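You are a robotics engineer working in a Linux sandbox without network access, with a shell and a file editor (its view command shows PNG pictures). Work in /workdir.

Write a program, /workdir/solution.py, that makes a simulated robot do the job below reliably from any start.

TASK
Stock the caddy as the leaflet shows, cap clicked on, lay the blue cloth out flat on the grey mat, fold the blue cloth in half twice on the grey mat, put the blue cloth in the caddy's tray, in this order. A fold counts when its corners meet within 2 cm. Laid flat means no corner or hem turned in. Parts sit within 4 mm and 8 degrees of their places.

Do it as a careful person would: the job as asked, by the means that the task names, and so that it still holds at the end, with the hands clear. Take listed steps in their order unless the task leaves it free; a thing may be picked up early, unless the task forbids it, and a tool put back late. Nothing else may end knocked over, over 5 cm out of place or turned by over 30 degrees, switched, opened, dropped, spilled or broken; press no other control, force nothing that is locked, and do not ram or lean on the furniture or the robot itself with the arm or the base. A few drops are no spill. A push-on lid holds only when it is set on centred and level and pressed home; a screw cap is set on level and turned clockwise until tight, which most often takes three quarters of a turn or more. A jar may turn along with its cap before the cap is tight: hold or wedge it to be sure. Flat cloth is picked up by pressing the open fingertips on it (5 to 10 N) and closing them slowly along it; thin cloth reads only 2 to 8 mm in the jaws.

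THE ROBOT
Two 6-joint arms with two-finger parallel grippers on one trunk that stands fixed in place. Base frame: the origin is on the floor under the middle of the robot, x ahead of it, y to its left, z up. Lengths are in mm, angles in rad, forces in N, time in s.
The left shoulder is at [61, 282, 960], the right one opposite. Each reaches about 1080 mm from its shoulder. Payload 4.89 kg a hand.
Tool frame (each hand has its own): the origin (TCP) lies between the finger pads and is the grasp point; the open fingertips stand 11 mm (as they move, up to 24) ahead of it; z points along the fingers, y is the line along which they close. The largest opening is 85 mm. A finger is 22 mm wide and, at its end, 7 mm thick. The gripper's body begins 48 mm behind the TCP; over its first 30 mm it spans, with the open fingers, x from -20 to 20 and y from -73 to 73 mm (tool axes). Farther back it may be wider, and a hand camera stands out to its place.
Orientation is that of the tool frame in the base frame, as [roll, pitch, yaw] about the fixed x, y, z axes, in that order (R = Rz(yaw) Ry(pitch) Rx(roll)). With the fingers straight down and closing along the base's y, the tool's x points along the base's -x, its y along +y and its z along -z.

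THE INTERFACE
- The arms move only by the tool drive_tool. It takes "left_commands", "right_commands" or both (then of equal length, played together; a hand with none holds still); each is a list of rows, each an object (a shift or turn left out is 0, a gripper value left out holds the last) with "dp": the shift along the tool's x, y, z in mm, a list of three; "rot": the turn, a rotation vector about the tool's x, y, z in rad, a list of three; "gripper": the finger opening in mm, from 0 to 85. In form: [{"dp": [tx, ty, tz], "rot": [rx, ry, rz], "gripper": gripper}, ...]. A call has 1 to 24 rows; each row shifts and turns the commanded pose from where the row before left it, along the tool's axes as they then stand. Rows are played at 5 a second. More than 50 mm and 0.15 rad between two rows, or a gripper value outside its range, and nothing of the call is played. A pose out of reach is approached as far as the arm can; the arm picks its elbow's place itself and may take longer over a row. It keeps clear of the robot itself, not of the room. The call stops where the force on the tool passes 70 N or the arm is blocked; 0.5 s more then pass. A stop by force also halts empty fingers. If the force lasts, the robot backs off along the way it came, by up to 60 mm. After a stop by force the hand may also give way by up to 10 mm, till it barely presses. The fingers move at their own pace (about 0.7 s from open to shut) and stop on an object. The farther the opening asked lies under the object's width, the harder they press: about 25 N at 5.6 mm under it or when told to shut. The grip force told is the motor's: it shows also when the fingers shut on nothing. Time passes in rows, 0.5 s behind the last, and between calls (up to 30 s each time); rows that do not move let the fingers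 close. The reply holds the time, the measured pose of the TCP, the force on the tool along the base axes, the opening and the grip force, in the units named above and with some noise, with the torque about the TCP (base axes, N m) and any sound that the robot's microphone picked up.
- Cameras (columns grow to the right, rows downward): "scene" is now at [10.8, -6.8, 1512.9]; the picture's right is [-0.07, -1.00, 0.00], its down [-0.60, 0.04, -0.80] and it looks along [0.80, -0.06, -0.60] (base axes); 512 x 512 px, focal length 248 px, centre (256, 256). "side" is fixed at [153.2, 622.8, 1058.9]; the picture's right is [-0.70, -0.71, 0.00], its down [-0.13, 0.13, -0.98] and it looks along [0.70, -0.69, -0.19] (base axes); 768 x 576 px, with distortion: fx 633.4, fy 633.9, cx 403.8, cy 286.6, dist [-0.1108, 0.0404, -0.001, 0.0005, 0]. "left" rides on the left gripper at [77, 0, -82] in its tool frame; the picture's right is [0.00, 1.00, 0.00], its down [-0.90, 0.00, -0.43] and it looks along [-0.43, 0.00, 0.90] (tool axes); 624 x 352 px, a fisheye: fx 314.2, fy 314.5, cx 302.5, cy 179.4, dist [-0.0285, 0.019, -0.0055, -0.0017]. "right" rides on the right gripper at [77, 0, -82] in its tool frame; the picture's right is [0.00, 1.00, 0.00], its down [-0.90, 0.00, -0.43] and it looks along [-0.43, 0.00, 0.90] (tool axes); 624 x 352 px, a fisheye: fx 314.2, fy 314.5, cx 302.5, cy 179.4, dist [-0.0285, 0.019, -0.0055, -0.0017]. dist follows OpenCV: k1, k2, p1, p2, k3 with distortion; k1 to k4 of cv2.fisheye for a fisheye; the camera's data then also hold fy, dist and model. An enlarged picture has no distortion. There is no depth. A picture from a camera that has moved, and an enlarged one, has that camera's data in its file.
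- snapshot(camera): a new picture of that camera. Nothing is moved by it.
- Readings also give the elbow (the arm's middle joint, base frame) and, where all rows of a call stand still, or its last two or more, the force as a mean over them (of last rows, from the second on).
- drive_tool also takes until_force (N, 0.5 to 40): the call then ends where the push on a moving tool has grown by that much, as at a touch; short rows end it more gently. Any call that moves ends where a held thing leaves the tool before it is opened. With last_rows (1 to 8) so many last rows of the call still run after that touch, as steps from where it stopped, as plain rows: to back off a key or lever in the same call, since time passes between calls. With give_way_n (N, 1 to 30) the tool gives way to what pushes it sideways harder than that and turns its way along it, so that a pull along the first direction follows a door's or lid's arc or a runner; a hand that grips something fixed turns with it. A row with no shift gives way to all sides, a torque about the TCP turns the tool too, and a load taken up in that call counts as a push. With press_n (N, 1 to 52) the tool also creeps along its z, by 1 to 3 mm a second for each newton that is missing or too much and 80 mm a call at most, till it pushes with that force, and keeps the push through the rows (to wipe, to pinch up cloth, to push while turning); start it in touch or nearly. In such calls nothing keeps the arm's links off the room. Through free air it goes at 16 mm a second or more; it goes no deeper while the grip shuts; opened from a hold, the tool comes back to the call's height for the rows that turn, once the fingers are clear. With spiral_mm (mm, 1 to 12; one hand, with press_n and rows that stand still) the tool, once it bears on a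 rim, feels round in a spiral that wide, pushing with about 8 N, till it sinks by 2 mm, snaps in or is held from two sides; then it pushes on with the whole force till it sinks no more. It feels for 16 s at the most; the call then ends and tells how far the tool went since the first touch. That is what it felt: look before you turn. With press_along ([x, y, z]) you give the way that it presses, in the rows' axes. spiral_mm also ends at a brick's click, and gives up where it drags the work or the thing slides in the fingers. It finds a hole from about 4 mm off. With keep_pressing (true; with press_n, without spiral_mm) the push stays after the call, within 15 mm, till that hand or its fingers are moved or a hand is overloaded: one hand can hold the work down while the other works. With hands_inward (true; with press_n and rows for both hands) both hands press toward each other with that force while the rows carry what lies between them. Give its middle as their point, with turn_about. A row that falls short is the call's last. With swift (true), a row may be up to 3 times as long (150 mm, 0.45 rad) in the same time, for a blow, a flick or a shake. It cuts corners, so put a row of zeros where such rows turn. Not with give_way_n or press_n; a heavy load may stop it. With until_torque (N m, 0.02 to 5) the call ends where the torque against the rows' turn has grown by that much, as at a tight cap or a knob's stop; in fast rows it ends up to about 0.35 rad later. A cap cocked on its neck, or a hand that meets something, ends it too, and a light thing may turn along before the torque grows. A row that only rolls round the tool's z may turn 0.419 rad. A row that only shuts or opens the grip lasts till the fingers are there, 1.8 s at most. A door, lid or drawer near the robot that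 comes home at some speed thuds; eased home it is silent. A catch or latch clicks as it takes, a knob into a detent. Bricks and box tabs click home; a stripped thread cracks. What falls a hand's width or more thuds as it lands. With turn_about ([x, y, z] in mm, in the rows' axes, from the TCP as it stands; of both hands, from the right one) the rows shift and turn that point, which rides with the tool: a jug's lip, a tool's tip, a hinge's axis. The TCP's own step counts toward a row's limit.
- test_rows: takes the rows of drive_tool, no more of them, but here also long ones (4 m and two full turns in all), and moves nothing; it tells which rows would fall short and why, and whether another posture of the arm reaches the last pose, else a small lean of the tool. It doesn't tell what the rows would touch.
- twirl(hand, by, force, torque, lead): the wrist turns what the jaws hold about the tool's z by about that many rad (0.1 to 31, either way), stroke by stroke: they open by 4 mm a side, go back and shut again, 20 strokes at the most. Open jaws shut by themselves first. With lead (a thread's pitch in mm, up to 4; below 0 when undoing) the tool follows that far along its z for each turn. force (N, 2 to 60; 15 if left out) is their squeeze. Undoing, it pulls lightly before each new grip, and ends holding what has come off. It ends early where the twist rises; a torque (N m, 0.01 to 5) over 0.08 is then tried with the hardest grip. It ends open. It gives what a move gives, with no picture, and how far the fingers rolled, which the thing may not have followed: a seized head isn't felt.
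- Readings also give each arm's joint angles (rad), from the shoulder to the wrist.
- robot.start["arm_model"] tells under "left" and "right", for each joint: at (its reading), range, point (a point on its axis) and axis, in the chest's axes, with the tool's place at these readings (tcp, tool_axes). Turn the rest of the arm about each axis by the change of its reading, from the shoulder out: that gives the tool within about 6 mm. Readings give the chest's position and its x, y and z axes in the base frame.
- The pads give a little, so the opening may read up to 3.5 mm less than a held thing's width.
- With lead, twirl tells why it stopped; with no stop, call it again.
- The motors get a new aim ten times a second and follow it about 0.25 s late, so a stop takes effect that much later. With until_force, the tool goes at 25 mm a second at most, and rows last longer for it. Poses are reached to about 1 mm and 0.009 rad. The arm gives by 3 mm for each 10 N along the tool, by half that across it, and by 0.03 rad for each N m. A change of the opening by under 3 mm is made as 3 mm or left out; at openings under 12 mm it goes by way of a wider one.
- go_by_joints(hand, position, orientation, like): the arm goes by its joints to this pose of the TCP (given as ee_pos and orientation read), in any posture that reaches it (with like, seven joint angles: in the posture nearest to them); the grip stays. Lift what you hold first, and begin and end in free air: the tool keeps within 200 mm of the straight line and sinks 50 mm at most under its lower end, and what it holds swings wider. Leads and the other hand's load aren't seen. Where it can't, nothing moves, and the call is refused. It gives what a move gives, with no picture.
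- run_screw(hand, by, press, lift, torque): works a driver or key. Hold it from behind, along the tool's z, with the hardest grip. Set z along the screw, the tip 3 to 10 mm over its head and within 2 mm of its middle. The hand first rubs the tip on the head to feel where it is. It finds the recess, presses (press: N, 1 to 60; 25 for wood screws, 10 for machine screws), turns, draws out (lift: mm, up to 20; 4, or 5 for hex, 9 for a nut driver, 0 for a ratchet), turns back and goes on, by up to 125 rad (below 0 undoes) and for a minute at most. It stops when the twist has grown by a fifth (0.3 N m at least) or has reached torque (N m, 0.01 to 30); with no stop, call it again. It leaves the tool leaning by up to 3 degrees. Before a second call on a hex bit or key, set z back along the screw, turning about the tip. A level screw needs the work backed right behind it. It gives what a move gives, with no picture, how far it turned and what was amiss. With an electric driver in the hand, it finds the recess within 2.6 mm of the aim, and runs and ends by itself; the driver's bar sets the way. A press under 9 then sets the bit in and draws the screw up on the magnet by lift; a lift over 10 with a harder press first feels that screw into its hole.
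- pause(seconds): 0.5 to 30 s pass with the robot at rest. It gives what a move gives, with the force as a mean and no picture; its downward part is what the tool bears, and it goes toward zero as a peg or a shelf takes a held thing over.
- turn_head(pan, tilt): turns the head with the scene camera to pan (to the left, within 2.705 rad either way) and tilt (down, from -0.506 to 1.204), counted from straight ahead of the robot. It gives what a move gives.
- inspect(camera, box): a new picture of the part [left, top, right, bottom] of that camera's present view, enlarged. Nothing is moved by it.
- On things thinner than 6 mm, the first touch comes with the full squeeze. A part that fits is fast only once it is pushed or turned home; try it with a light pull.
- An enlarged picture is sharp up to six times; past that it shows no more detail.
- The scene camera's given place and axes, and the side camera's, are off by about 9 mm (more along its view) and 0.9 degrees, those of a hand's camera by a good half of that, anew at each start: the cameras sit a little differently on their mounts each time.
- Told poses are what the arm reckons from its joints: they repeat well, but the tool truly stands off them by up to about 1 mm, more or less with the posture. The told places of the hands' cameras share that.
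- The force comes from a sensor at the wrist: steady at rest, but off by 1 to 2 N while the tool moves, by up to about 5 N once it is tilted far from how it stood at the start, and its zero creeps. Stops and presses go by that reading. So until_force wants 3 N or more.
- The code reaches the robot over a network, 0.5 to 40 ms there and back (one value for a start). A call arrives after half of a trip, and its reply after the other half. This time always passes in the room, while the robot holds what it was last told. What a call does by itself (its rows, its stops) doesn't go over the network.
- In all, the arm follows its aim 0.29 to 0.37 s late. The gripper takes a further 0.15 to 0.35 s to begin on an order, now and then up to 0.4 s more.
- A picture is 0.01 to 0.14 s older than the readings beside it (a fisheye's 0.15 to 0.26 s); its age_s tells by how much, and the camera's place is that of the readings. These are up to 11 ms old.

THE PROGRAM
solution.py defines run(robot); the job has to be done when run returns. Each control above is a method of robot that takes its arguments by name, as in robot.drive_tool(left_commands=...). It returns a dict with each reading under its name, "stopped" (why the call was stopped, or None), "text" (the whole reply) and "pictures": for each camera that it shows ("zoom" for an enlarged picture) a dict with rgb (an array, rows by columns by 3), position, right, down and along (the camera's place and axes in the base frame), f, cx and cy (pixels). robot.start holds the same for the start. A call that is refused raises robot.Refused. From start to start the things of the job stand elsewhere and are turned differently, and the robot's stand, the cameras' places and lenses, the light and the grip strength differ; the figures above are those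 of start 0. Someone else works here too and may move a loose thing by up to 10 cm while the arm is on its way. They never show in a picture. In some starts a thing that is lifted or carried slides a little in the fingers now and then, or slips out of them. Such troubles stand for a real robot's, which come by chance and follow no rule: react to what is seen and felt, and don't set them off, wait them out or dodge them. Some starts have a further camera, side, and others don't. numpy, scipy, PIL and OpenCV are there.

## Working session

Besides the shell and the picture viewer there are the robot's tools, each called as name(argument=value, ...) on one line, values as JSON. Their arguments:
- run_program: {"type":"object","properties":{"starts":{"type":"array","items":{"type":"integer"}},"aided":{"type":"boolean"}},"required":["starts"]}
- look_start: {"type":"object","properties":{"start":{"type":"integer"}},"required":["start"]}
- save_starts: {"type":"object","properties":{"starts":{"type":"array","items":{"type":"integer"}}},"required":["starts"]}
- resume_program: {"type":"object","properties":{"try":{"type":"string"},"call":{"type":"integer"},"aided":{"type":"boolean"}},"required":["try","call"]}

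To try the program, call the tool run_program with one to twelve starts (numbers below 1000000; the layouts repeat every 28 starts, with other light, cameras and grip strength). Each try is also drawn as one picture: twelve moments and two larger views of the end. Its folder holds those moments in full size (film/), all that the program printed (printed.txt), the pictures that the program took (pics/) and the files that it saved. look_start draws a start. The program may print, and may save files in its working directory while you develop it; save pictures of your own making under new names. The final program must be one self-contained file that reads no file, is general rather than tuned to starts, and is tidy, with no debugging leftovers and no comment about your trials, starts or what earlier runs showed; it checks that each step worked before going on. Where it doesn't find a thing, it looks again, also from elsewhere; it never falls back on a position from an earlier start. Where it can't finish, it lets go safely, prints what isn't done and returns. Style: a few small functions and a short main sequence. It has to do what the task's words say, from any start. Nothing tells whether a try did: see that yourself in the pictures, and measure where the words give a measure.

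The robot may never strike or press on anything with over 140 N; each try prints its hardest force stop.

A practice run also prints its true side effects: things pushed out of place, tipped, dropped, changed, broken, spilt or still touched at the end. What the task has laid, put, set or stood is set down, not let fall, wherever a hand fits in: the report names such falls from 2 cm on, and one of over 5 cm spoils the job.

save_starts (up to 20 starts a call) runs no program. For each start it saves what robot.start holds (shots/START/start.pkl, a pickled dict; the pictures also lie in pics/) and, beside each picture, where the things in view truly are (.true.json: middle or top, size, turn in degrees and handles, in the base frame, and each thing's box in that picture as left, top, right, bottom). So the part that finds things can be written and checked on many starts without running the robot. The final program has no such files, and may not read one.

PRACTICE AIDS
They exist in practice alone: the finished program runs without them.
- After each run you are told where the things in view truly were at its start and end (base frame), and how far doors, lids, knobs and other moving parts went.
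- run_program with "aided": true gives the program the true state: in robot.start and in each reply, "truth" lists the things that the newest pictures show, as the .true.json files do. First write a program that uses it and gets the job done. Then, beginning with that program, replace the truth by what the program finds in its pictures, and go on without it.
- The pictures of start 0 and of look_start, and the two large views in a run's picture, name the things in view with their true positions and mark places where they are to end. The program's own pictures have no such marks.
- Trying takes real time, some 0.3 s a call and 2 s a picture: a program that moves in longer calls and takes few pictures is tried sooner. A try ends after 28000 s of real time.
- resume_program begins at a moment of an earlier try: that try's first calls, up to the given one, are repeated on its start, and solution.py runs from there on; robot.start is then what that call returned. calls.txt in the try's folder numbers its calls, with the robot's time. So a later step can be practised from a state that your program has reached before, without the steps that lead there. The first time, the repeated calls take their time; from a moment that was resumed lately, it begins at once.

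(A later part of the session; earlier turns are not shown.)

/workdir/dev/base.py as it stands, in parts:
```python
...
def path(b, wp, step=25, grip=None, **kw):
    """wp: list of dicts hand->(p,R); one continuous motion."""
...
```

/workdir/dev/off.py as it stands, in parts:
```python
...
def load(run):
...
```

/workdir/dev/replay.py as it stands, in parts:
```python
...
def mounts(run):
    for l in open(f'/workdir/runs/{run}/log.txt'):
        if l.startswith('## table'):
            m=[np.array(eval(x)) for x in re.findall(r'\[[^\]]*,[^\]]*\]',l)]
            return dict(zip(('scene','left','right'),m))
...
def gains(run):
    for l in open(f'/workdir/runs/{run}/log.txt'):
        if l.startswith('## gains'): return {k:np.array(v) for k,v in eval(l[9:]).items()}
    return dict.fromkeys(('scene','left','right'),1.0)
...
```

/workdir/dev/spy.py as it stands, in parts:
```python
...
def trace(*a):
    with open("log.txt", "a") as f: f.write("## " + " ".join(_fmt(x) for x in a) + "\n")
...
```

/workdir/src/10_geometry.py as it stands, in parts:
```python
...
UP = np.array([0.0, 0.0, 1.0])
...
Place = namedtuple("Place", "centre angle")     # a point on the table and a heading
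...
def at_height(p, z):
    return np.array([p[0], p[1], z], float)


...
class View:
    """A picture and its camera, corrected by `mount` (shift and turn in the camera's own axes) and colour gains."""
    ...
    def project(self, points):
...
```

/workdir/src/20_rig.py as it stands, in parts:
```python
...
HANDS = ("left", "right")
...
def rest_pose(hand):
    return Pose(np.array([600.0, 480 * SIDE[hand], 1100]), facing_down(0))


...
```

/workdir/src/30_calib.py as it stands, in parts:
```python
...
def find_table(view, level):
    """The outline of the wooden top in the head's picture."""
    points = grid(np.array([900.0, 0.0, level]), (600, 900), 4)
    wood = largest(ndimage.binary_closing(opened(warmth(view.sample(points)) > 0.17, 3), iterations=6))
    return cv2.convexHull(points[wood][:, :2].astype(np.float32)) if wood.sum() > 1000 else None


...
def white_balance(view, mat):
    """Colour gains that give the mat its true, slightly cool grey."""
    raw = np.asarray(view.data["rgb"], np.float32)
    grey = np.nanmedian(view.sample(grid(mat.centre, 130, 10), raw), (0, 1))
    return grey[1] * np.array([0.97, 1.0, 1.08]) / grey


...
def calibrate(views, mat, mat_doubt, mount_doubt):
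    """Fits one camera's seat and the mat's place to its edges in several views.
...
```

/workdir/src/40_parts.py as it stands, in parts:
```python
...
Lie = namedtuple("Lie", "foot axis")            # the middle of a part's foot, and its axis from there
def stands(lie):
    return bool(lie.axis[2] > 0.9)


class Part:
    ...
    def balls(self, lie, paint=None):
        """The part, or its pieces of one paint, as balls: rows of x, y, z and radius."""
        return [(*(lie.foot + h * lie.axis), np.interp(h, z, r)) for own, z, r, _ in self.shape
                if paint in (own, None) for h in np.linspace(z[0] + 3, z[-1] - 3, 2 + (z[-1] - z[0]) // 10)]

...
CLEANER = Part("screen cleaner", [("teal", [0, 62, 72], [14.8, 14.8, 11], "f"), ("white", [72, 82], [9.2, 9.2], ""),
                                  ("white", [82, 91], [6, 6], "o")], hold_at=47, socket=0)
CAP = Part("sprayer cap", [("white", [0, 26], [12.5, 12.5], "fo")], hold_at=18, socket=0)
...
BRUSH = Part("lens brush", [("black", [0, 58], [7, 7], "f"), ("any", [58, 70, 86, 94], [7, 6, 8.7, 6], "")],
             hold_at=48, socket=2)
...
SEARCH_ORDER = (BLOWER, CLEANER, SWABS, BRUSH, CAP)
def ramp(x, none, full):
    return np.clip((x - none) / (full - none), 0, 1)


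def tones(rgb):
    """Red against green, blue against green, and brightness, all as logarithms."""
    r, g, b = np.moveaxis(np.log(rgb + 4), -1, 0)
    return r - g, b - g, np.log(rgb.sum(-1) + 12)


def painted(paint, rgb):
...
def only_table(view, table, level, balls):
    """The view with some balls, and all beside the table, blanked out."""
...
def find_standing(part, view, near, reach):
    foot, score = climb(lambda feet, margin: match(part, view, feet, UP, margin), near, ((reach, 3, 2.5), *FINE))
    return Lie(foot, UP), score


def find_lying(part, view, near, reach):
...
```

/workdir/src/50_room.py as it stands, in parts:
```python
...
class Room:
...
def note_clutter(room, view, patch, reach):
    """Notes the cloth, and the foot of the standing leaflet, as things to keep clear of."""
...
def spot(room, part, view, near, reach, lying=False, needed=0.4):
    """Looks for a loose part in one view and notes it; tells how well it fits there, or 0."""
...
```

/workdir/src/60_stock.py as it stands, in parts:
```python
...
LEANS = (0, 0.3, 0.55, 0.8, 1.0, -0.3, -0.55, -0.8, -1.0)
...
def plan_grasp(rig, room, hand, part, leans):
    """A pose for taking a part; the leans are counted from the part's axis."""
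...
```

View /tmp/a.png

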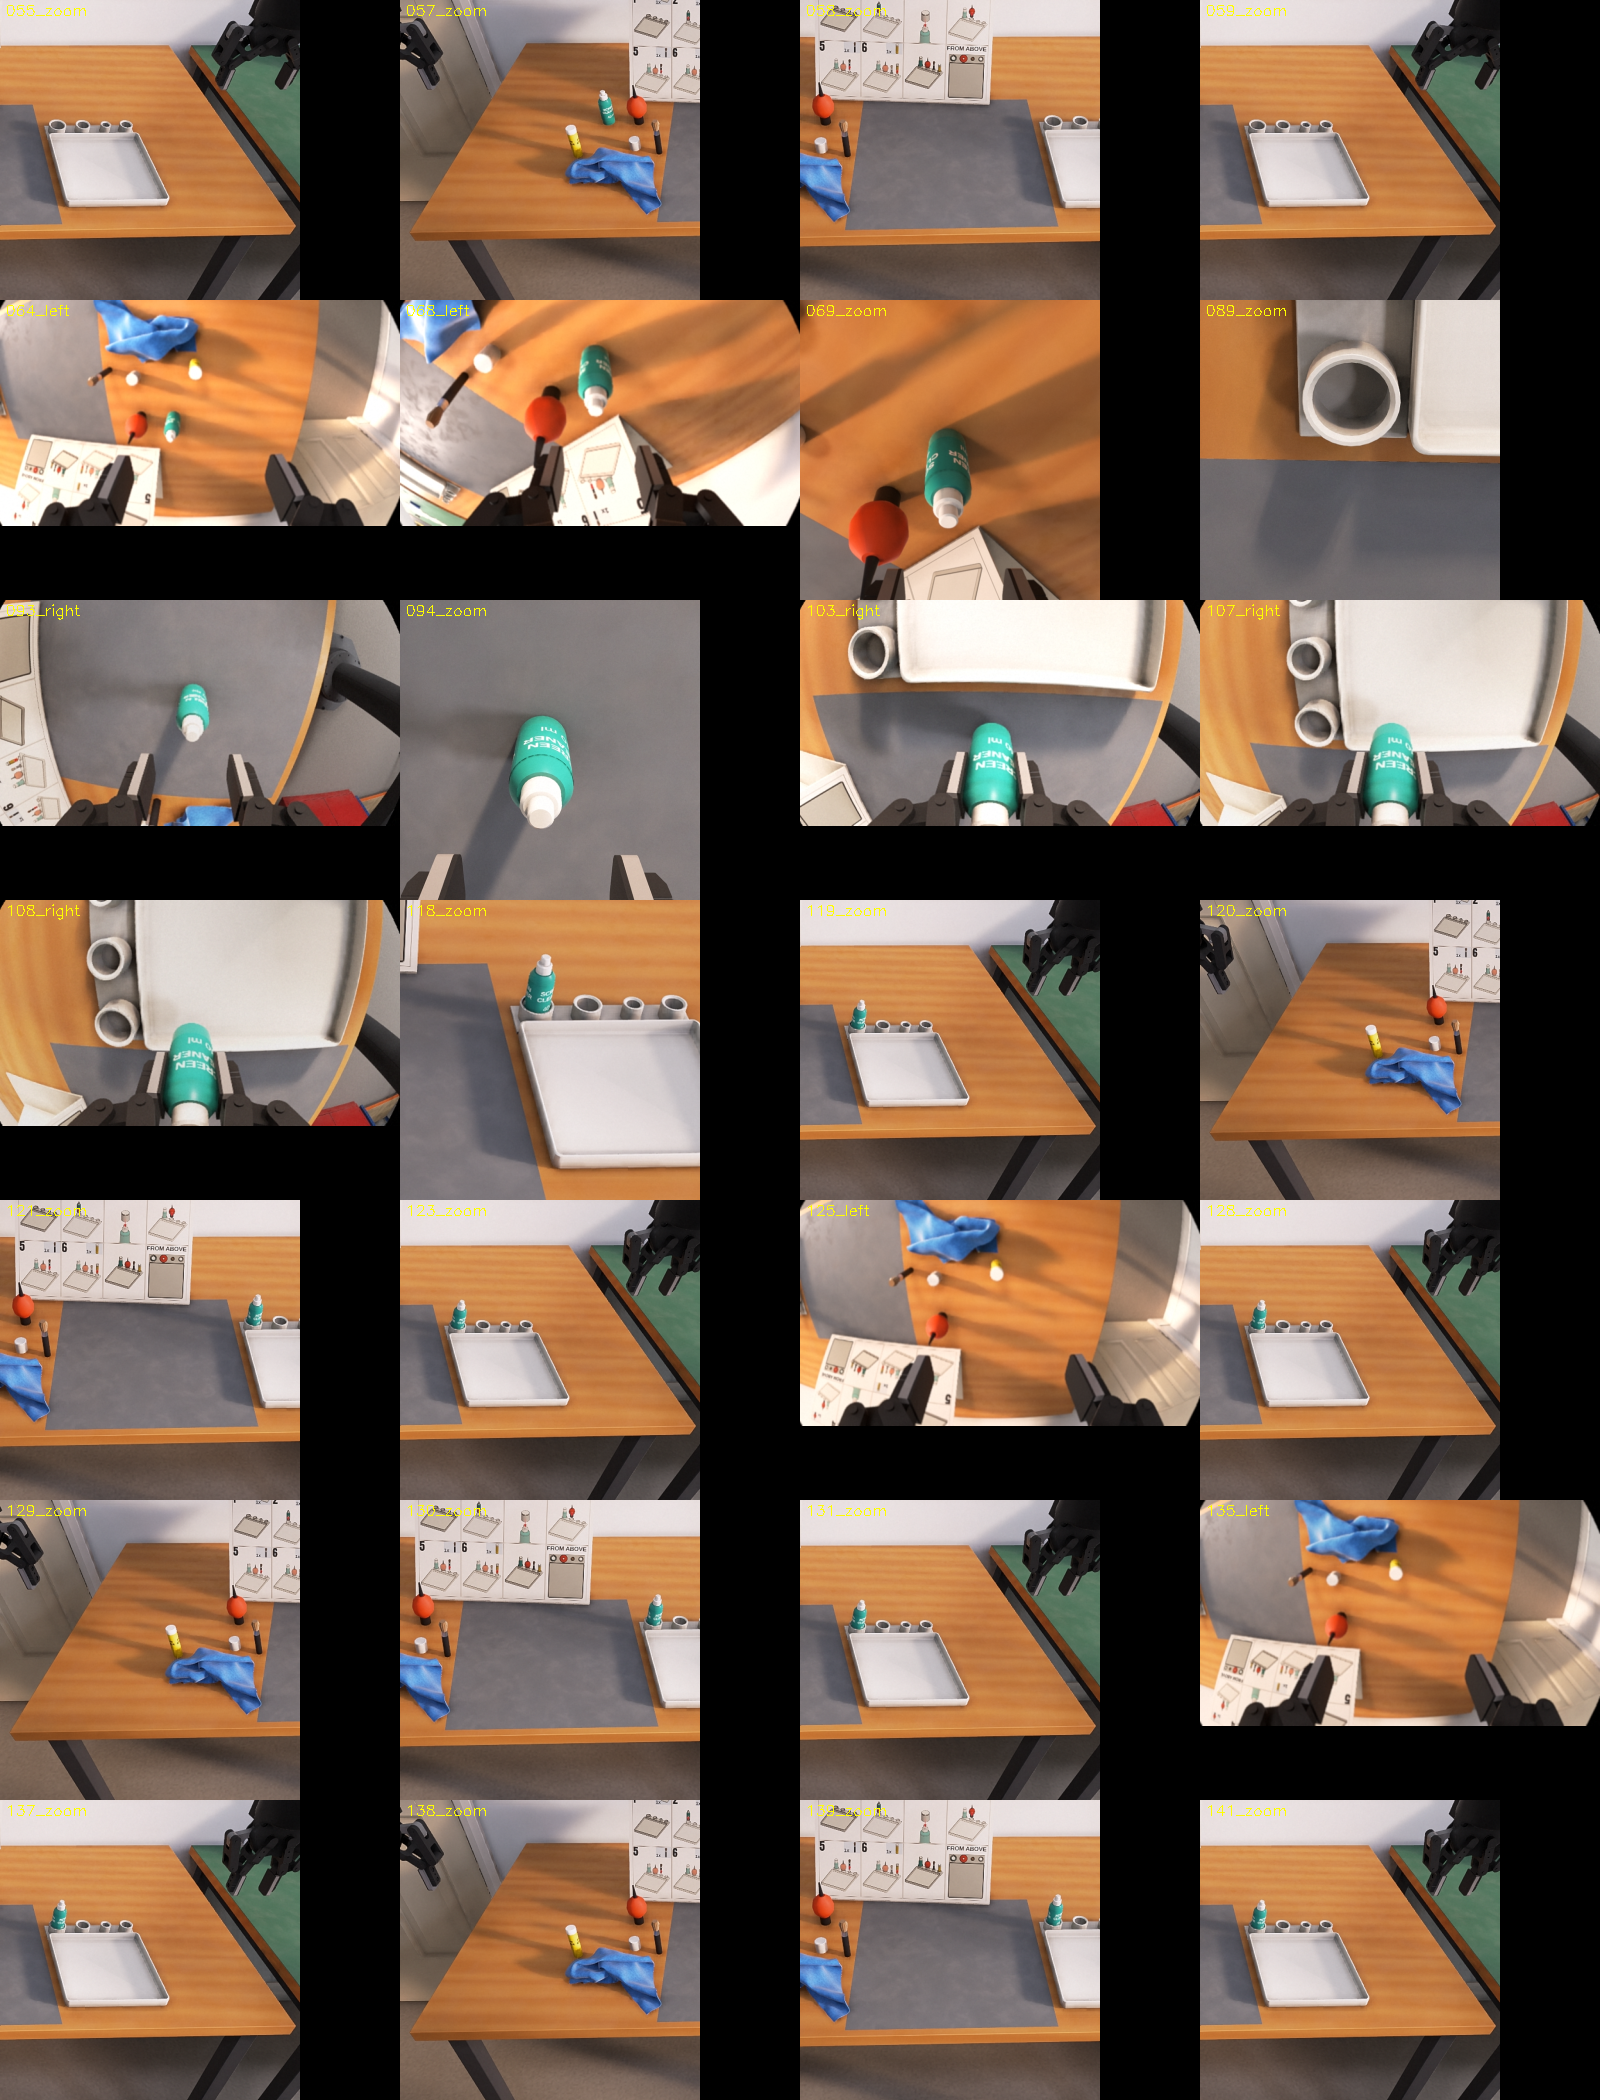

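```bash
cd /workdir; cat > dev/off2.py <<'EOF'
"""offline: rebuild calibration of a run without a log from its pictures"""
import glob,json,re,cv2,numpy as np,sys
np.set_printoptions(precision=2,suppress=True,linewidth=200)
G={}
exec(''.join(open(f).read()+'\n' for f in sorted(glob.glob('/workdir/src/*.py')))+'\nV=[0]\ndef trace(*a):\n    if V[0]: print("##",*a)\n',G); globals().update(G)
class Run:
    def __init__(s,run):
        s.fs=sorted(glob.glob(f'/workdir/runs/{run}/pics/*.png'),key=lambda f:int(f.split('/')[-1].split('_')[0]))[4:]
        s.by={int(f.split('/')[-1].split('_')[0]):f for f in s.fs}
        s.mounts={};s.gains={}
        mat=Place(np.array([825.,-50,740]),0.)
        for h in ('right','left'):
            names=[f for f in s.fs[:13] if f.endswith(h+'.png')][:5]
            ds=[s.data(f) for f in names]; g=white_balance(View(ds[0],np.zeros(6)),mat); vs=[View(d,np.zeros(6),g) for d in ds]
            s.mounts[h],m,n=calibrate(vs,mat,[50,50,.3,.1],(5,.009)); s.gains[h]=g
        d=s.data(s.fs[1]); g=white_balance(View(d,np.zeros(6)),mat)
        s.mounts['scene'],_,_=calibrate([View(d,np.zeros(6),g)],mat,[.3,.3,.3,.001],(9,.016)); s.gains['scene']=g
        s.room=Room(mat,find_table(View(s.data(s.fs[0]),s.mounts['scene'],g),740),Place(np.array([610.,0,740]),0.))
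        s.room.caddy=Place(np.array([775.,-372,740]),0.)
    def data(s,f):
        d=json.load(open(f[:-4]+'.json')); d['rgb']=cv2.imread(f)[...,::-1]; return d
    def view(s,n,cam=None):
        f=s.by[n]; d=s.data(f); cam=cam or (f.split('_')[-1][:-4] if 'zoom' not in f else 'scene')
        return View(d,s.mounts[cam],s.gains[cam])
EOF
cat > /tmp/t.py <<'EOF'
import sys; sys.path.insert(0,'/workdir/dev')
from off2 import *
r=Run('092_start1014'); room=r.room; V[0]=1
room.seated=[CLEANER]
fits={p:.4 for p in SEARCH_ORDER if p not in room.seated}
for n,dy in ((120,400),(121,0),(123,-400),(125,400)):
    v=r.view(n); patch=room.mat.centre+[40,dy,0]; print('--',n)
    if n!=125: note_clutter(room,v,patch,270)
    for p,f in fits.items():
        if f<.55: fits[p]=spot(room,p,v,patch,270,lying=True,needed=f) or f
print({p.name:(l,fits[p]) for p,l in room.lies.items()})
class R:
    def pose(s,h): return rest_pose(h)
for p in room.lies:
    for h in HANDS: print(p.name,h,plan_grasp(R(),room,h,p,[l for l in LEANS if abs(l)>=p.lean]))
EOF
python3 /tmp/t.py
```

```text
-- 120
## spot dust blower Lie(foot=array([940.75, 229.5 , 740.  ]), axis=array([0., 0., 1.])) 0.6559032201766968
## spot swab tube Lie(foot=array([824.  , 349.75, 740.  ]), axis=array([0., 0., 1.])) 0.767086923122406
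## spot lens brush Lie(foot=array([825.96, 165.46, 747.  ]), axis=array([0.98, 0.2 , 0.  ])) 0.8168385624885559
## spot sprayer cap Lie(foot=array([846.75, 224.  , 740.  ]), axis=array([0., 0., 1.])) 0.47058677673339844
-- 121
## spot sprayer cap Lie(foot=array([861.14, 227.66, 752.5 ]), axis=array([-0.97, -0.26,  0.  ])) 0.48972287774086
-- 123
## spot sprayer cap Lie(foot=array([ 690.7 , -469.25,  756.5 ]), axis=array([-0.98,  0.18,  0.  ])) 0.24901199340820312
-- 125
## spot sprayer cap Lie(foot=array([1125.47,  110.88,  752.5 ]), axis=array([-0.85,  0.53,  0.  ])) 0.5424975752830505
{'dust blower': (Lie(foot=array([940.75, 229.5 , 740.  ]), axis=array([0., 0., 1.])), np.float64(0.6559032201766968)), 'swab tube': (Lie(foot=array([824.  , 349.75, 740.  ]), axis=array([0., 0., 1.])), np.float64(0.767086923122406)), 'lens brush': (Lie(foot=array([825.96, 165.46, 747.  ]), axis=array([0.98, 0.2 , 0.  ])), np.float64(0.8168385624885559)), 'sprayer cap': (Lie(foot=array([1125.47,  110.88,  752.5 ]), axis=array([-0.85,  0.53,  0.  ])), np.float64(0.5424975752830505))}
dust blower left Pose(p=array([936.57, 229.5 , 794.82]), R=array([[-0.85,  0.  ,  0.52],
       [ 0.  ,  1.  ,  0.  ],
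       [-0.52,  0.  , -0.85]]))
dust blower right None
swab tube left Pose(p=array([824.  , 349.75, 812.  ]), R=array([[-1.,  0.,  0.],
       [ 0.,  1.,  0.],
       [-0.,  0., -1.]]))
swab tube right None
lens brush left None
lens brush right None
sprayer cap left None
sprayer cap right None
```

```bash
cd /workdir; ls dev; ls shots | head -3; ls shots/200 shots/200/pics; python3 -c "
import json;d=json.load(open('shots/200/pics/000_scene.true.json'));print(str(d)[:900])"; for d in runs/0[6-9]*; do n=$(ls $d/pics/*.png 2>/dev/null| wc -l); echo -n "$(basename $d):$n "; done | fold -w 200
```

```text
arms.py
at.py
base.py
brief.sh
build.sh
casts.py
cl.py
ed.py
edge.py
f1.py
f1b.py
final.sh
folds.py
gaps.py
hv.py
last.py
lips.py
mont.py
mounts010.pkl
off.py
off2.py
old028
old036
old037
old040
old048
old055
old063
old071
old075
pics.py
replay.py
res.py
res2.py
slides.py
spy.py
st.py
states.py
sum.py
tc.py
unr.py
0
1
10
shots/200:
pics
start.pkl

shots/200/pics:
000_left.json
000_left.png
000_left.true.json
000_right.json
000_right.png
000_right.true.json
000_scene.json
000_scene.png
000_scene.true.json
000_side.json
000_side.png
000_side.true.json
{'time_s': 0.0, 'things': [{'name': 'screen cleaner', 'centre': [833.0, 322.0, 786.0], 'size': [30.0, 30.0, 93.0], 'yaw': -112.0, 'tilt': 0, 'foot_top_z': [740.0, 833.0], 'box': [165, 247, 174, 262]}, {'name': 'dust blower', 'centre': [911.0, 234.0, 796.0], 'size': [48.0, 48.0, 112.0], 'yaw': -111.0, 'tilt': 0, 'foot_top_z': [740.0, 852.0], 'box': [184, 233, 193, 250]}, {'name': 'lens brush', 'centre': [918.0, 172.0, 787.0], 'size': [17.0, 17.0, 94.0], 'yaw': -79.0, 'tilt': 0, 'foot_top_z': [740.0, 834.0], 'box': [197, 233, 203, 248]}, {'name': 'swab tube', 'centre': [946.0, 350.0, 781.0], 'size': [21.0, 21.0, 82.0], 'yaw': -123.0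, 'tilt': 0, 'foot_top_z': [740.0, 822.0], 'box': [163, 234, 171, 248]}, {'name': 'sprayer cap', 'centre': [835.0, 187.0, 753.0], 'size': [25.0, 25.0, 26.0], 'yaw': -81.0, 'tilt': 0, 'foot_top_z': [740.0, 766.0]}, {'name': 'blue cloth', 'centre': [756.0, 256.0, 
060_start16:9 061_start16:19 062_start16:19 063_start16:19 064_start16:30 065_start16:28 066_start16:7 067_start16:9 068_start16:14 069_start16:14 070_start16:19 071_start1:55 071_start10:39 071_start
12:39 071_start13:47 071_start14:52 071_start15:107 071_start17:55 071_start18:39 071_start19:39 071_start21:34 071_start5:39 071_start8:39 072_start5:41 073_start5:47 074_start5:74 075_start100:88 07
5_start101:99 075_start102:99 075_start103:89 075_start104:115 075_start105:89 075_start106:98 075_start107:92 075_start108:90 075_start109:87 075_start110:87 075_start111:90 076_start104:10 077_start
104:11 078_start104:7 079_start106:7 080_start112:99 080_start113:83 080_start114:85 080_start115:91 080_start116:83 080_start117:100 080_start118:83 080_start119:85 080_start120:94 080_start121:11 08
0_start122:86 080_start123:85 087_start121:93 087_start230:86 087_start231:86 087_start234:86 087_start237:83 087_start248:86 087_start266:92 087_start276:105 087_start282:86 087_start285:85 087_start
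296:86 087_start298:87 088_start104:101 088_start106:135 088_start111:102 088_start115:122 088_start120:147 088_start266:100 088_start400:135 088_start401:103 088_start402:98 088_start403:102 088_star
t404:142 088_start405:101 089_start106:102 089_start115:111 089_start120:121 089_start266:98 089_start400:96 089_start404:104 089_start406:93 089_start407:91 089_start408:94 089_start409:101 089_start
410:109 089_start411:198 090_start409:31 091_start407:45 092_start1008:97 092_start1009:100 092_start1010:92 092_start1011:110 092_start1012:119 092_start1013:94 092_start1014:100 092_start1015:94 092
_start1016:110 092_start1017:97 092_start1018:94 092_start1019:94 
```

```bash
cd /workdir; cat > dev/bench.py <<'EOF'
"""collects the first surveys' views of all full runs -> /tmp/bench.pkl"""
import sys,os,pickle; sys.path.insert(0,'/workdir/dev')
from off2 import *
truth={}
for f in glob.glob('/workdir/shots/*/pics/000_*.true.json'):
    k=int(f.split('/')[3])%28
    for t in json.load(open(f))['things']:
        if 'centre' in t: truth.setdefault(k,{})[t['name']]=np.array(t['centre'])
out={};seen=set()
old=pickle.load(open('/tmp/bench.pkl','rb')) if os.path.exists('/tmp/bench.pkl') else {}
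for d in sorted(glob.glob('/workdir/runs/*'),reverse=True):
    name=os.path.basename(d); s=int(name.split('start')[1])
    if int(name[:3])<75 or s in seen or len(glob.glob(d+'/pics/*.png'))<70: continue
    seen.add(s)
    if name in old: out[name]=old[name]; continue
    try: r=Run(name)
    except Exception as e: print(name,e); continue
    ns=sorted(r.by); k=next(i for i,n in enumerate(ns) if i>3 and 'zoom' in r.by[n]); views=[]
    for n in ns[k+1:k+8]:
        dd=r.data(r.by[n]); pos=dd['position']
        if pos[0]>300 and (pos[2]<1120 or 'zoom' in r.by[n]): break
        cam='scene' if pos[0]<300 else r.by[n].split('_')[-1][:-4]
        views.append((r.by[n],cam))
    out[name]=dict(mounts=r.mounts,gains=r.gains,table=r.room.table,views=views,truth=truth[s%28],first_left=[f for f in r.fs[:13] if f.endswith('left.png')])
    print(name,[(f.split('/')[-1],c) for f,c in views],flush=True)
pickle.dump(out,open('/tmp/bench.pkl','wb'))
EOF
time python3 dev/bench.py 2>&1 | cut -c1-170
```

```text
092_start1019 [('055_zoom.png', 'scene')]
092_start1018 [('058_zoom.png', 'scene')]
092_start1017 [('058_zoom.png', 'scene')]
092_start1016 [('056_zoom.png', 'scene')]
092_start1015 [('058_zoom.png', 'scene')]
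092_start1014 [('057_zoom.png', 'scene'), ('058_zoom.png', 'scene'), ('059_zoom.png', 'scene'), ('064_left.png', 'left')]
092_start1013 [('057_zoom.png', 'scene')]
092_start1012 [('057_zoom.png', 'scene')]
092_start1011 [('058_zoom.png', 'scene')]
092_start1010 [('058_zoom.png', 'scene')]
092_start1009 [('055_zoom.png', 'scene')]
092_start1008 [('055_zoom.png', 'scene')]
089_start411 [('056_zoom.png', 'scene')]
089_start410 [('058_zoom.png', 'scene')]
089_start409 [('058_zoom.png', 'scene')]
089_start408 [('058_zoom.png', 'scene')]
089_start407 [('058_zoom.png', 'scene')]
089_start406 [('057_zoom.png', 'scene')]
089_start404 [('058_zoom.png', 'scene')]
089_start400 [('058_zoom.png', 'scene')]
089_start266 [('059_zoom.png', 'scene')]
089_start120 [('059_zoom.png', 'scene')]
089_start115 [('058_zoom.png', 'scene'), ('059_zoom.png', 'scene'), ('061_zoom.png', 'scene'), ('065_left.png', 'left')]
089_start106 [('058_zoom.png', 'scene')]
088_start405 [('054_zoom.png', 'scene')]
088_start403 [('058_zoom.png', 'scene')]
088_start402 [('054_zoom.png', 'scene'), ('055_zoom.png', 'scene'), ('057_zoom.png', 'scene'), ('061_left.png', 'left')]
088_start401 [('058_zoom.png', 'scene')]
088_start111 [('057_zoom.png', 'scene'), ('058_zoom.png', 'scene'), ('060_zoom.png', 'scene'), ('064_left.png', 'left')]
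088_start104 [('058_zoom.png', 'scene')]
087_start298 [('058_zoom.png', 'scene')]
087_start296 [('055_zoom.png', 'scene')]
087_start285 [('057_zoom.png', 'scene')]
087_start282 [('058_zoom.png', 'scene')]
087_start276 [('058_zoom.png', 'scene'), ('059_zoom.png', 'scene'), ('060_zoom.png', 'scene'), ('065_left.png', 'left')]
087_start248 [('055_zoom.png', 'scene')]
087_start237 [('059_zoom.png', 'scene')]
087_start234 [('057_zoom.png', 'scene')]
087_start231 [('056_zoom.png', 'scene')]
087_start230 [('057_zoom.png', 'scene')]
087_start121 [('057_zoom.png', 'scene')]
080_start123 [('058_zoom.png', 'scene')]
080_start122 [('057_zoom.png', 'scene')]
080_start119 [('057_zoom.png', 'scene')]
080_start118 [('058_zoom.png', 'scene')]
080_start117 [('059_zoom.png', 'scene')]
080_start116 [('059_zoom.png', 'scene')]
080_start114 [('058_zoom.png', 'scene')]
080_start113 [('056_zoom.png', 'scene')]
080_start112 [('058_zoom.png', 'scene')]
075_start110 [('058_zoom.png', 'scene'), ('059_zoom.png', 'scene'), ('061_zoom.png', 'scene'), ('065_left.png', 'left')]
075_start109 [('057_zoom.png', 'scene')]
075_start108 [('054_zoom.png', 'scene')]
075_start107 [('059_zoom.png', 'scene')]
075_start105 [('058_zoom.png', 'scene')]
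075_start103 [('057_zoom.png', 'scene')]
075_start102 [('057_zoom.png', 'scene')]
075_start101 [('057_zoom.png', 'scene')]
075_start100 [('056_zoom.png', 'scene')]
real	1m13.162s
user	1m9.266s
sys	0m1.542s
```

```bash
cd /workdir; cat > /tmp/b1.py <<'EOF'
import sys,pickle; sys.path.insert(0,'/workdir/dev')
from off2 import *
B=pickle.load(open('/tmp/bench.pkl','rb'))
def data(f):
    d=json.load(open(f[:-4]+'.json')); d['rgb']=cv2.imread(f)[...,::-1]; return d
old=G['contrast']
def new(paint,inner,outer):
    c=old(paint,inner,outer)
    if paint!='white': return c
    brighter=tones(inner)[2]-tones(outer)[2]
    return np.maximum(c,(painted('white',inner)-painted('white',outer))*ramp(brighter,-0.3,0.0))
mat=Place(np.array([825.,-50,740]),0.)
names=list(B)[int(sys.argv[1])::2]
for name in names:
    b=B[name]; room=Room(mat,b['table'],None); room.caddy=Place(np.array([775.,-372,740]),0.)
    f,cam=b['views'][0]; v=View(data(f),b['mounts'][cam],b['gains'][cam]); s=name[9:]+':'
    G['contrast']=old
    for p in SEARCH_ORDER:
        t=at_height(b['truth'][p.name],740)
        sc=spot(room,p,v,mat.centre+[40,400,0],270,lying=True); l=room.lies.get(p)
        st=find_standing(p,v,t,3)[1]
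        s+=f' {p.name[-5:]} {st:.2f}'+('' if l and stands(l) and np.linalg.norm(l.foot-t)<6 else f'[!{sc:.2f} {"lying" if l and not stands(l) else ""} {np.linalg.norm(l.foot-t) if l else -1:.0f}]')
    t=at_height(b['truth'][CAP.name],740)
    for c in (old,new):
        G['contrast']=c
        w=only_table(v,room.table,740,room.balls(but=CAP,paint='white')+[(*(t+UP*13),22)])
        s+=f' | {find_standing(CAP,v,t,3)[1]:.2f} f{find_standing(CAP,w,mat.centre+[40,400,0],270)[1]:.2f} {find_lying(CAP,w,mat.centre+[40,400,0],270)[1]:.2f}'
    print(s,flush=True)
EOF
(OMP_NUM_THREADS=1 python3 /tmp/b1.py 0 > /tmp/o0 & OMP_NUM_THREADS=1 python3 /tmp/b1.py 1 > /tmp/o1; wait); cat /tmp/o0 /tmp/o1
```

```text
1019: lower 0.67 eaner 0.59  tube 0.83 brush 0.80 r cap 0.63 | 0.63 f0.24 0.30 | 0.80 f0.30 0.34
1017: lower 0.73 eaner 0.69  tube 0.84 brush 0.68[!0.82 lying 8] r cap 0.68 | 0.68 f0.25 0.30 | 0.90 f0.31 0.32
1015: lower 0.83 eaner 0.77  tube 0.76 brush 0.72 r cap 0.80 | 0.80 f0.33 0.36 | 0.86 f0.34 0.38
1013: lower 0.81 eaner 0.79  tube 0.86 brush 0.72 r cap 0.71 | 0.71 f0.31 0.32 | 0.88 f0.33 0.35
1011: lower 0.66 eaner 0.75  tube 0.75 brush 0.69 r cap 0.69 | 0.69 f0.29 0.37 | 0.87 f0.29 0.40
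1009: lower 0.73 eaner 0.67  tube 0.83 brush 0.77 r cap 0.65 | 0.65 f0.29 0.28 | 0.86 f0.29 0.28
411: lower 0.82 eaner 0.72  tube 0.78 brush 0.73 r cap 0.59 | 0.59 f0.23 0.37 | 0.66 f0.30 0.40
409: lower 0.86 eaner 0.73  tube 0.80 brush 0.64 r cap 0.71 | 0.71 f0.28 0.30 | 0.89 f0.30 0.32
407: lower 0.79 eaner 0.74  tube 0.79 brush 0.81 r cap 0.64 | 0.64 f0.39 0.31 | 0.86 f0.42 0.33
404: lower 0.81 eaner 0.63  tube 0.78 brush 0.88 r cap 0.64 | 0.64 f0.24 0.30 | 0.87 f0.27 0.32
266: lower 0.72 eaner 0.71  tube 0.82 brush 0.94 r cap 0.64 | 0.64 f0.28 0.31 | 0.91 f0.28 0.32
115: lower 0.55[!0.67 lying 23] eaner 0.72  tube 0.56 brush 0.67 r cap 0.58 | 0.58 f0.28 0.27 | 0.84 f0.29 0.27
405: lower 0.84 eaner 0.66  tube 0.68 brush 0.96 r cap 0.64 | 0.64 f0.37 0.39 | 0.82 f0.37 0.40
402: lower 0.54 eaner 0.68  tube 0.81 brush 0.73[!0.81 lying 9] r cap 0.67 | 0.67 f0.26 0.33 | 0.88 f0.29 0.33
111: lower 0.56 eaner 0.65  tube 0.63 brush 0.80 r cap 0.32[!0.00  -1] | 0.32 f0.08 0.13 | 0.36 f0.15 0.24
298: lower 0.60 eaner 0.79  tube 0.82 brush 0.71[!0.80 lying 9] r cap 0.76 | 0.76 f0.49 0.67 | 0.90 f0.51 0.69
285: lower 0.77 eaner 0.80  tube 0.82 brush 0.65 r cap 0.70 | 0.70 f0.31 0.39 | 0.87 f0.33 0.39
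276: lower 0.89 eaner 0.54  tube 0.81 brush 0.85 r cap 0.58 | 0.58 f0.23 0.24 | 0.84 f0.28 0.27
237: lower 0.83 eaner 0.67  tube 0.69 brush 0.92 r cap 0.61 | 0.61 f0.33 0.37 | 0.84 f0.33 0.40
231: lower 0.77 eaner 0.69  tube 0.81 brush 0.80 r cap 0.61 | 0.61 f0.32 0.34 | 0.75 f0.32 0.34
121: lower 0.72 eaner 0.71  tube 0.83 brush 0.69 r cap 0.71 | 0.71 f0.26 0.30 | 0.88 f0.30 0.39
122: lower 0.62 eaner 0.69  tube 0.72 brush 0.82 r cap 0.68 | 0.68 f0.27 0.30 | 0.87 f0.29 0.31
118: lower 0.76 eaner 0.79  tube 0.85 brush 0.68[!0.81 lying 9] r cap 0.67 | 0.67 f0.23 0.33 | 0.92 f0.23 0.35
116: lower 0.75 eaner 0.67  tube 0.79 brush 0.71 r cap 0.66 | 0.66 f0.06 0.09 | 0.85 f0.17 0.23
113: lower 0.76 eaner 0.81  tube 0.77 brush 0.71 r cap 0.72 | 0.72 f0.30 0.32 | 0.82 f0.30 0.30
110: lower 0.66 eaner 0.50  tube 0.85 brush 0.83 r cap 0.65 | 0.65 f0.26 0.29 | 0.88 f0.29 0.32
108: lower 0.78 eaner 0.55  tube 0.83 brush 0.70 r cap 0.66 | 0.66 f0.27 0.32 | 0.88 f0.30 0.35
105: lower 0.86 eaner 0.78  tube 0.77 brush 0.88 r cap 0.70 | 0.70 f0.23 0.27 | 0.86 f0.23 0.28
102: lower 0.64 eaner 0.61  tube 0.83 brush 0.77[!0.81  10] r cap 0.63 | 0.63 f0.51 0.61 | 0.84 f0.55 0.64
100: lower 0.77 eaner 0.63  tube 0.85 brush 0.79[!0.79 lying 8] r cap 0.72 | 0.72 f0.31 0.39 | 0.92 f0.34 0.43
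1018: lower 0.57 eaner 0.71  tube 0.80 brush 0.73 r cap 0.73 | 0.73 f0.27 0.30 | 0.90 f0.29 0.33
1016: lower 0.66 eaner 0.56  tube 0.75 brush 0.84 r cap 0.56 | 0.56 f0.28 0.30 | 0.74 f0.30 0.31
1014: lower 0.65 eaner 0.73  tube 0.76 brush 0.70[!0.81 lying 8] r cap 0.46 | 0.46 f0.19 0.45 | 0.80 f0.25 0.47
1012: lower 0.81 eaner 0.71  tube 0.73 brush 0.86 r cap 0.64 | 0.64 f0.08 0.11 | 0.85 f0.15 0.21
1010: lower 0.73 eaner 0.73  tube 0.84 brush 0.67 r cap 0.70 | 0.70 f0.32 0.33 | 0.88 f0.35 0.38
1008: lower 0.82 eaner 0.75  tube 0.82 brush 0.87 r cap 0.65 | 0.65 f0.28 0.31 | 0.82 f0.32 0.33
410: lower 0.64 eaner 0.61  tube 0.82 brush 0.75[!0.79  10] r cap 0.66 | 0.66 f0.49 0.62 | 0.88 f0.54 0.65
408: lower 0.74 eaner 0.57  tube 0.80 brush 0.84 r cap 0.65 | 0.65 f0.26 0.32 | 0.83 f0.30 0.34
406: lower 0.64 eaner 0.73  tube 0.59 brush 0.80[!0.73  7] r cap 0.62 | 0.62 f0.28 0.35 | 0.87 f0.29 0.35
400: lower 0.65 eaner 0.60  tube 0.76 brush 0.86 r cap 0.62 | 0.62 f0.31 0.29 | 0.68 f0.34 0.31
120: lower 0.68 eaner 0.63  tube 0.79 brush 0.75[!0.61 lying 8] r cap 0.63 | 0.63 f0.29 0.35 | 0.79 f0.31 0.37
106: lower 0.76 eaner 0.74  tube 0.68 brush 0.76 r cap 0.69 | 0.69 f0.12 0.18 | 0.86 f0.20 0.24
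403: lower 0.75 eaner 0.63  tube 0.81 brush 0.71[!0.81 lying 9] r cap 0.67 | 0.67 f0.22 0.32 | 0.87 f0.28 0.36
401: lower 0.71 eaner 0.69  tube 0.83 brush 0.67 r cap 0.71 | 0.71 f0.26 0.30 | 0.91 f0.30 0.33
104: lower 0.69 eaner 0.75  tube 0.82 brush 0.72 r cap 0.65 | 0.65 f0.06 0.07 | 0.78 f0.11 0.16
296: lower 0.72 eaner 0.64  tube 0.85 brush 0.74 r cap 0.69 | 0.69 f0.24 0.33 | 0.90 f0.28 0.36
282: lower 0.73 eaner 0.74  tube 0.80 brush 0.74 r cap 0.64 | 0.64 f0.30 0.34 | 0.78 f0.30 0.36
248: lower 0.80 eaner 0.65  tube 0.85 brush 0.77 r cap 0.64 | 0.64 f0.24 0.30 | 0.89 f0.28 0.35
234: lower 0.57 eaner 0.76  tube 0.79 brush 0.72 r cap 0.65 | 0.65 f0.27 0.32 | 0.86 f0.30 0.35
230: lower 0.80 eaner 0.79  tube 0.80 brush 0.86 r cap 0.64 | 0.64 f0.25 0.47 | 0.89 f0.24 0.49
123: lower 0.77 eaner 0.64  tube 0.84 brush 0.71 r cap 0.67 | 0.67 f0.25 0.33 | 0.88 f0.29 0.37
119: lower 0.79 eaner 0.77  tube 0.77 brush 0.75 r cap 0.67 | 0.67 f0.30 0.32 | 0.85 f0.32 0.30
117: lower 0.73 eaner 0.82  tube 0.85 brush 0.67[!0.71 lying 10] r cap 0.78 | 0.78 f0.33 0.36 | 0.92 f0.36 0.36
114: lower 0.78 eaner 0.77  tube 0.80 brush 0.70 r cap 0.73 | 0.73 f0.33 0.35 | 0.89 f0.34 0.36
112: lower 0.77 eaner 0.72  tube 0.86 brush 0.81 r cap 0.67 | 0.67 f0.28 0.30 | 0.87 f0.33 0.34
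109: lower 0.73 eaner 0.73  tube 0.79 brush 0.64 r cap 0.58 | 0.58 f0.08 0.10 | 0.75 f0.12 0.14
107: lower 0.75 eaner 0.71  tube 0.83 brush 0.77 r cap 0.59 | 0.59 f0.14 0.23 | 0.84 f0.15 0.23
103: lower 0.73 eaner 0.73  tube 0.77 brush 0.66 r cap 0.62 | 0.62 f0.23 0.33 | 0.72 f0.28 0.37
101: lower 0.82 eaner 0.72  tube 0.79 brush 0.69 r cap 0.68 | 0.68 f0.27 0.34 | 0.85 f0.32 0.39
```

```bash
cd /workdir; python3 - <<'EOF'
import sys; sys.path.insert(0,'dev')
p='/workdir/src/40_parts.py'; s=open(p).read()
old='''    return painted(paint, inner) * (ramp(brighter, 0.05, 0.6) if paint == "white" else ramp(brighter, -0.15, -0.65))
'''
print(old in s)
EOF
grep -n "contrast(" src/*.py; cat > /tmp/b2.py <<'EOF'
import sys,pickle; sys.path.insert(0,'/workdir/dev')
from off2 import *
B=pickle.load(open('/tmp/bench.pkl','rb'))
def data(f):
    d=json.load(open(f[:-4]+'.json')); d['rgb']=cv2.imread(f)[...,::-1]; return d
old=G['contrast']
def new(paint,inner,outer):
    c=old(paint,inner,outer)
    if paint!='white': return c
    brighter=tones(inner)[2]-tones(outer)[2]
    return np.maximum(c,(painted('white',inner)-painted('white',outer))*ramp(brighter,-0.3,0.0))
mat=Place(np.array([825.,-50,740]),0.)
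G['contrast']=new
for name in list(B):
    b=B[name]; room=Room(mat,b['table'],None); room.caddy=Place(np.array([775.,-372,740]),0.)
    if len(b['views'])<4: continue
    f,cam=b['views'][3]; v=View(data(f),b['mounts'][cam],b['gains'][cam]); s=name[9:]+':'
    for p in SEARCH_ORDER: room.lies[p]=Lie(at_height(b['truth'][p.name],740),UP)
    for p in SEARCH_ORDER:
        t=room.lies[p].foot
        w=only_table(v,room.table,740,room.balls(but=p,paint=p.body))
        s+=f' | {p.name[-5:]} {find_standing(p,w,t,4)[1]:.2f} ly {find_lying(p,w,t,40)[1]:.2f}'
        w=only_table(v,room.table,740,room.balls(but=p,paint=p.body)+p.balls(room.lies[p]))
        s+=f' f{find_standing(p,w,mat.centre+[40,400,0],270)[1]:.2f} {find_lying(p,w,mat.centre+[40,400,0],270)[1]:.2f}'
    print(s,flush=True)
EOF
python3 /tmp/b2.py
```

```text
True
src/40_parts.py:99:def contrast(paint, inner, outer):
src/40_parts.py:120:            sides = np.nan_to_num(contrast(paint, inner[:, :, mine], outer[:, :, mine]))
src/40_parts.py:195:        edges = ndimage.gaussian_filter1d(np.nan_to_num(contrast(paint, inner, outer)).mean(1), 1.5)
src/45_caddy.py:19:            total = total + np.nansum(contrast("white", rim, beside), -1)
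src/45_caddy.py:30:    edges = np.maximum(painted("white", inner) - painted("white", outer), contrast("white", inner, outer))
1014: | lower 0.38 ly 0.25 f0.08 0.25 | eaner 0.49 ly 0.28 f0.12 0.14 |  tube 0.48 ly 0.20 f0.20 0.17 | brush 0.60 ly 0.46 f0.92 0.95 | r cap 0.68 ly 0.45 f0.55 0.55
115: | lower 0.40 ly 0.29 f0.13 0.25 | eaner 0.50 ly 0.42 f0.07 0.14 |  tube 0.61 ly 0.28 f0.21 0.19 | brush 0.77 ly 0.69 f0.92 0.78 | r cap 0.78 ly 0.46 f0.61 0.62
402: | lower 0.47 ly 0.41 f0.13 0.39 | eaner 0.39 ly 0.22 f0.05 0.16 |  tube 0.58 ly 0.32 f0.23 0.17 | brush 0.68 ly 0.64 f0.92 0.76 | r cap 0.71 ly 0.51 f0.46 0.47
111: | lower 0.44 ly 0.42 f0.10 0.18 | eaner 0.45 ly 0.26 f0.05 0.19 |  tube 0.59 ly 0.22 f0.24 0.23 | brush 0.72 ly 0.73 f0.48 0.29 | r cap 0.73 ly 0.47 f0.63 0.62
276: | lower 0.51 ly 0.39 f0.12 0.22 | eaner 0.62 ly 0.35 f0.11 0.16 |  tube 0.63 ly 0.22 f0.17 0.17 | brush 0.75 ly 0.62 f0.93 0.76 | r cap 0.67 ly 0.38 f0.61 0.50
110: | lower 0.35 ly 0.37 f0.09 0.35 | eaner 0.53 ly 0.29 f0.06 0.13 |  tube 0.69 ly 0.28 f0.21 0.18 | brush 0.83 ly 0.68 f0.92 0.95 | r cap 0.74 ly 0.39 f0.63 0.62
```

```bash
cd /workdir; cat > /tmp/b3.py <<'EOF'
exec(open('/tmp/b2.py').read().split('for name in list(B):')[0])
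ims=[]
for name in list(B):
    b=B[name]; room=Room(mat,b['table'],None); room.caddy=Place(np.array([775.,-372,740]),0.)
    if len(b['views'])<4: continue
    f,cam=b['views'][3]; v=View(data(f),b['mounts'][cam],b['gains'][cam]); im=np.clip(v.rgb,0,255).astype(np.uint8)[...,::-1].copy()
    for p in SEARCH_ORDER: room.lies[p]=Lie(at_height(b['truth'][p.name],740),UP)
    for p in (BRUSH,CAP):
        w=only_table(v,room.table,740,room.balls(but=p,paint=p.body)+p.balls(room.lies[p]))
        for fn,c in ((find_standing,(0,255,0)),(find_lying,(255,0,255))):
            l,s=fn(p,w,mat.centre+[40,400,0],270)
            a,e=v.project(np.array([l.foot,l.foot+l.axis*p.height])).astype(int); cv2.line(im,a,e,c,2); cv2.circle(im,a,3,c,-1)
    ims.append(im)
cv2.imwrite('/tmp/a.png',np.vstack([np.hstack(ims[i:i+2]) for i in range(0,6,2)]))
EOF
python3 /tmp/b3.py
```

```text
(no output)
```

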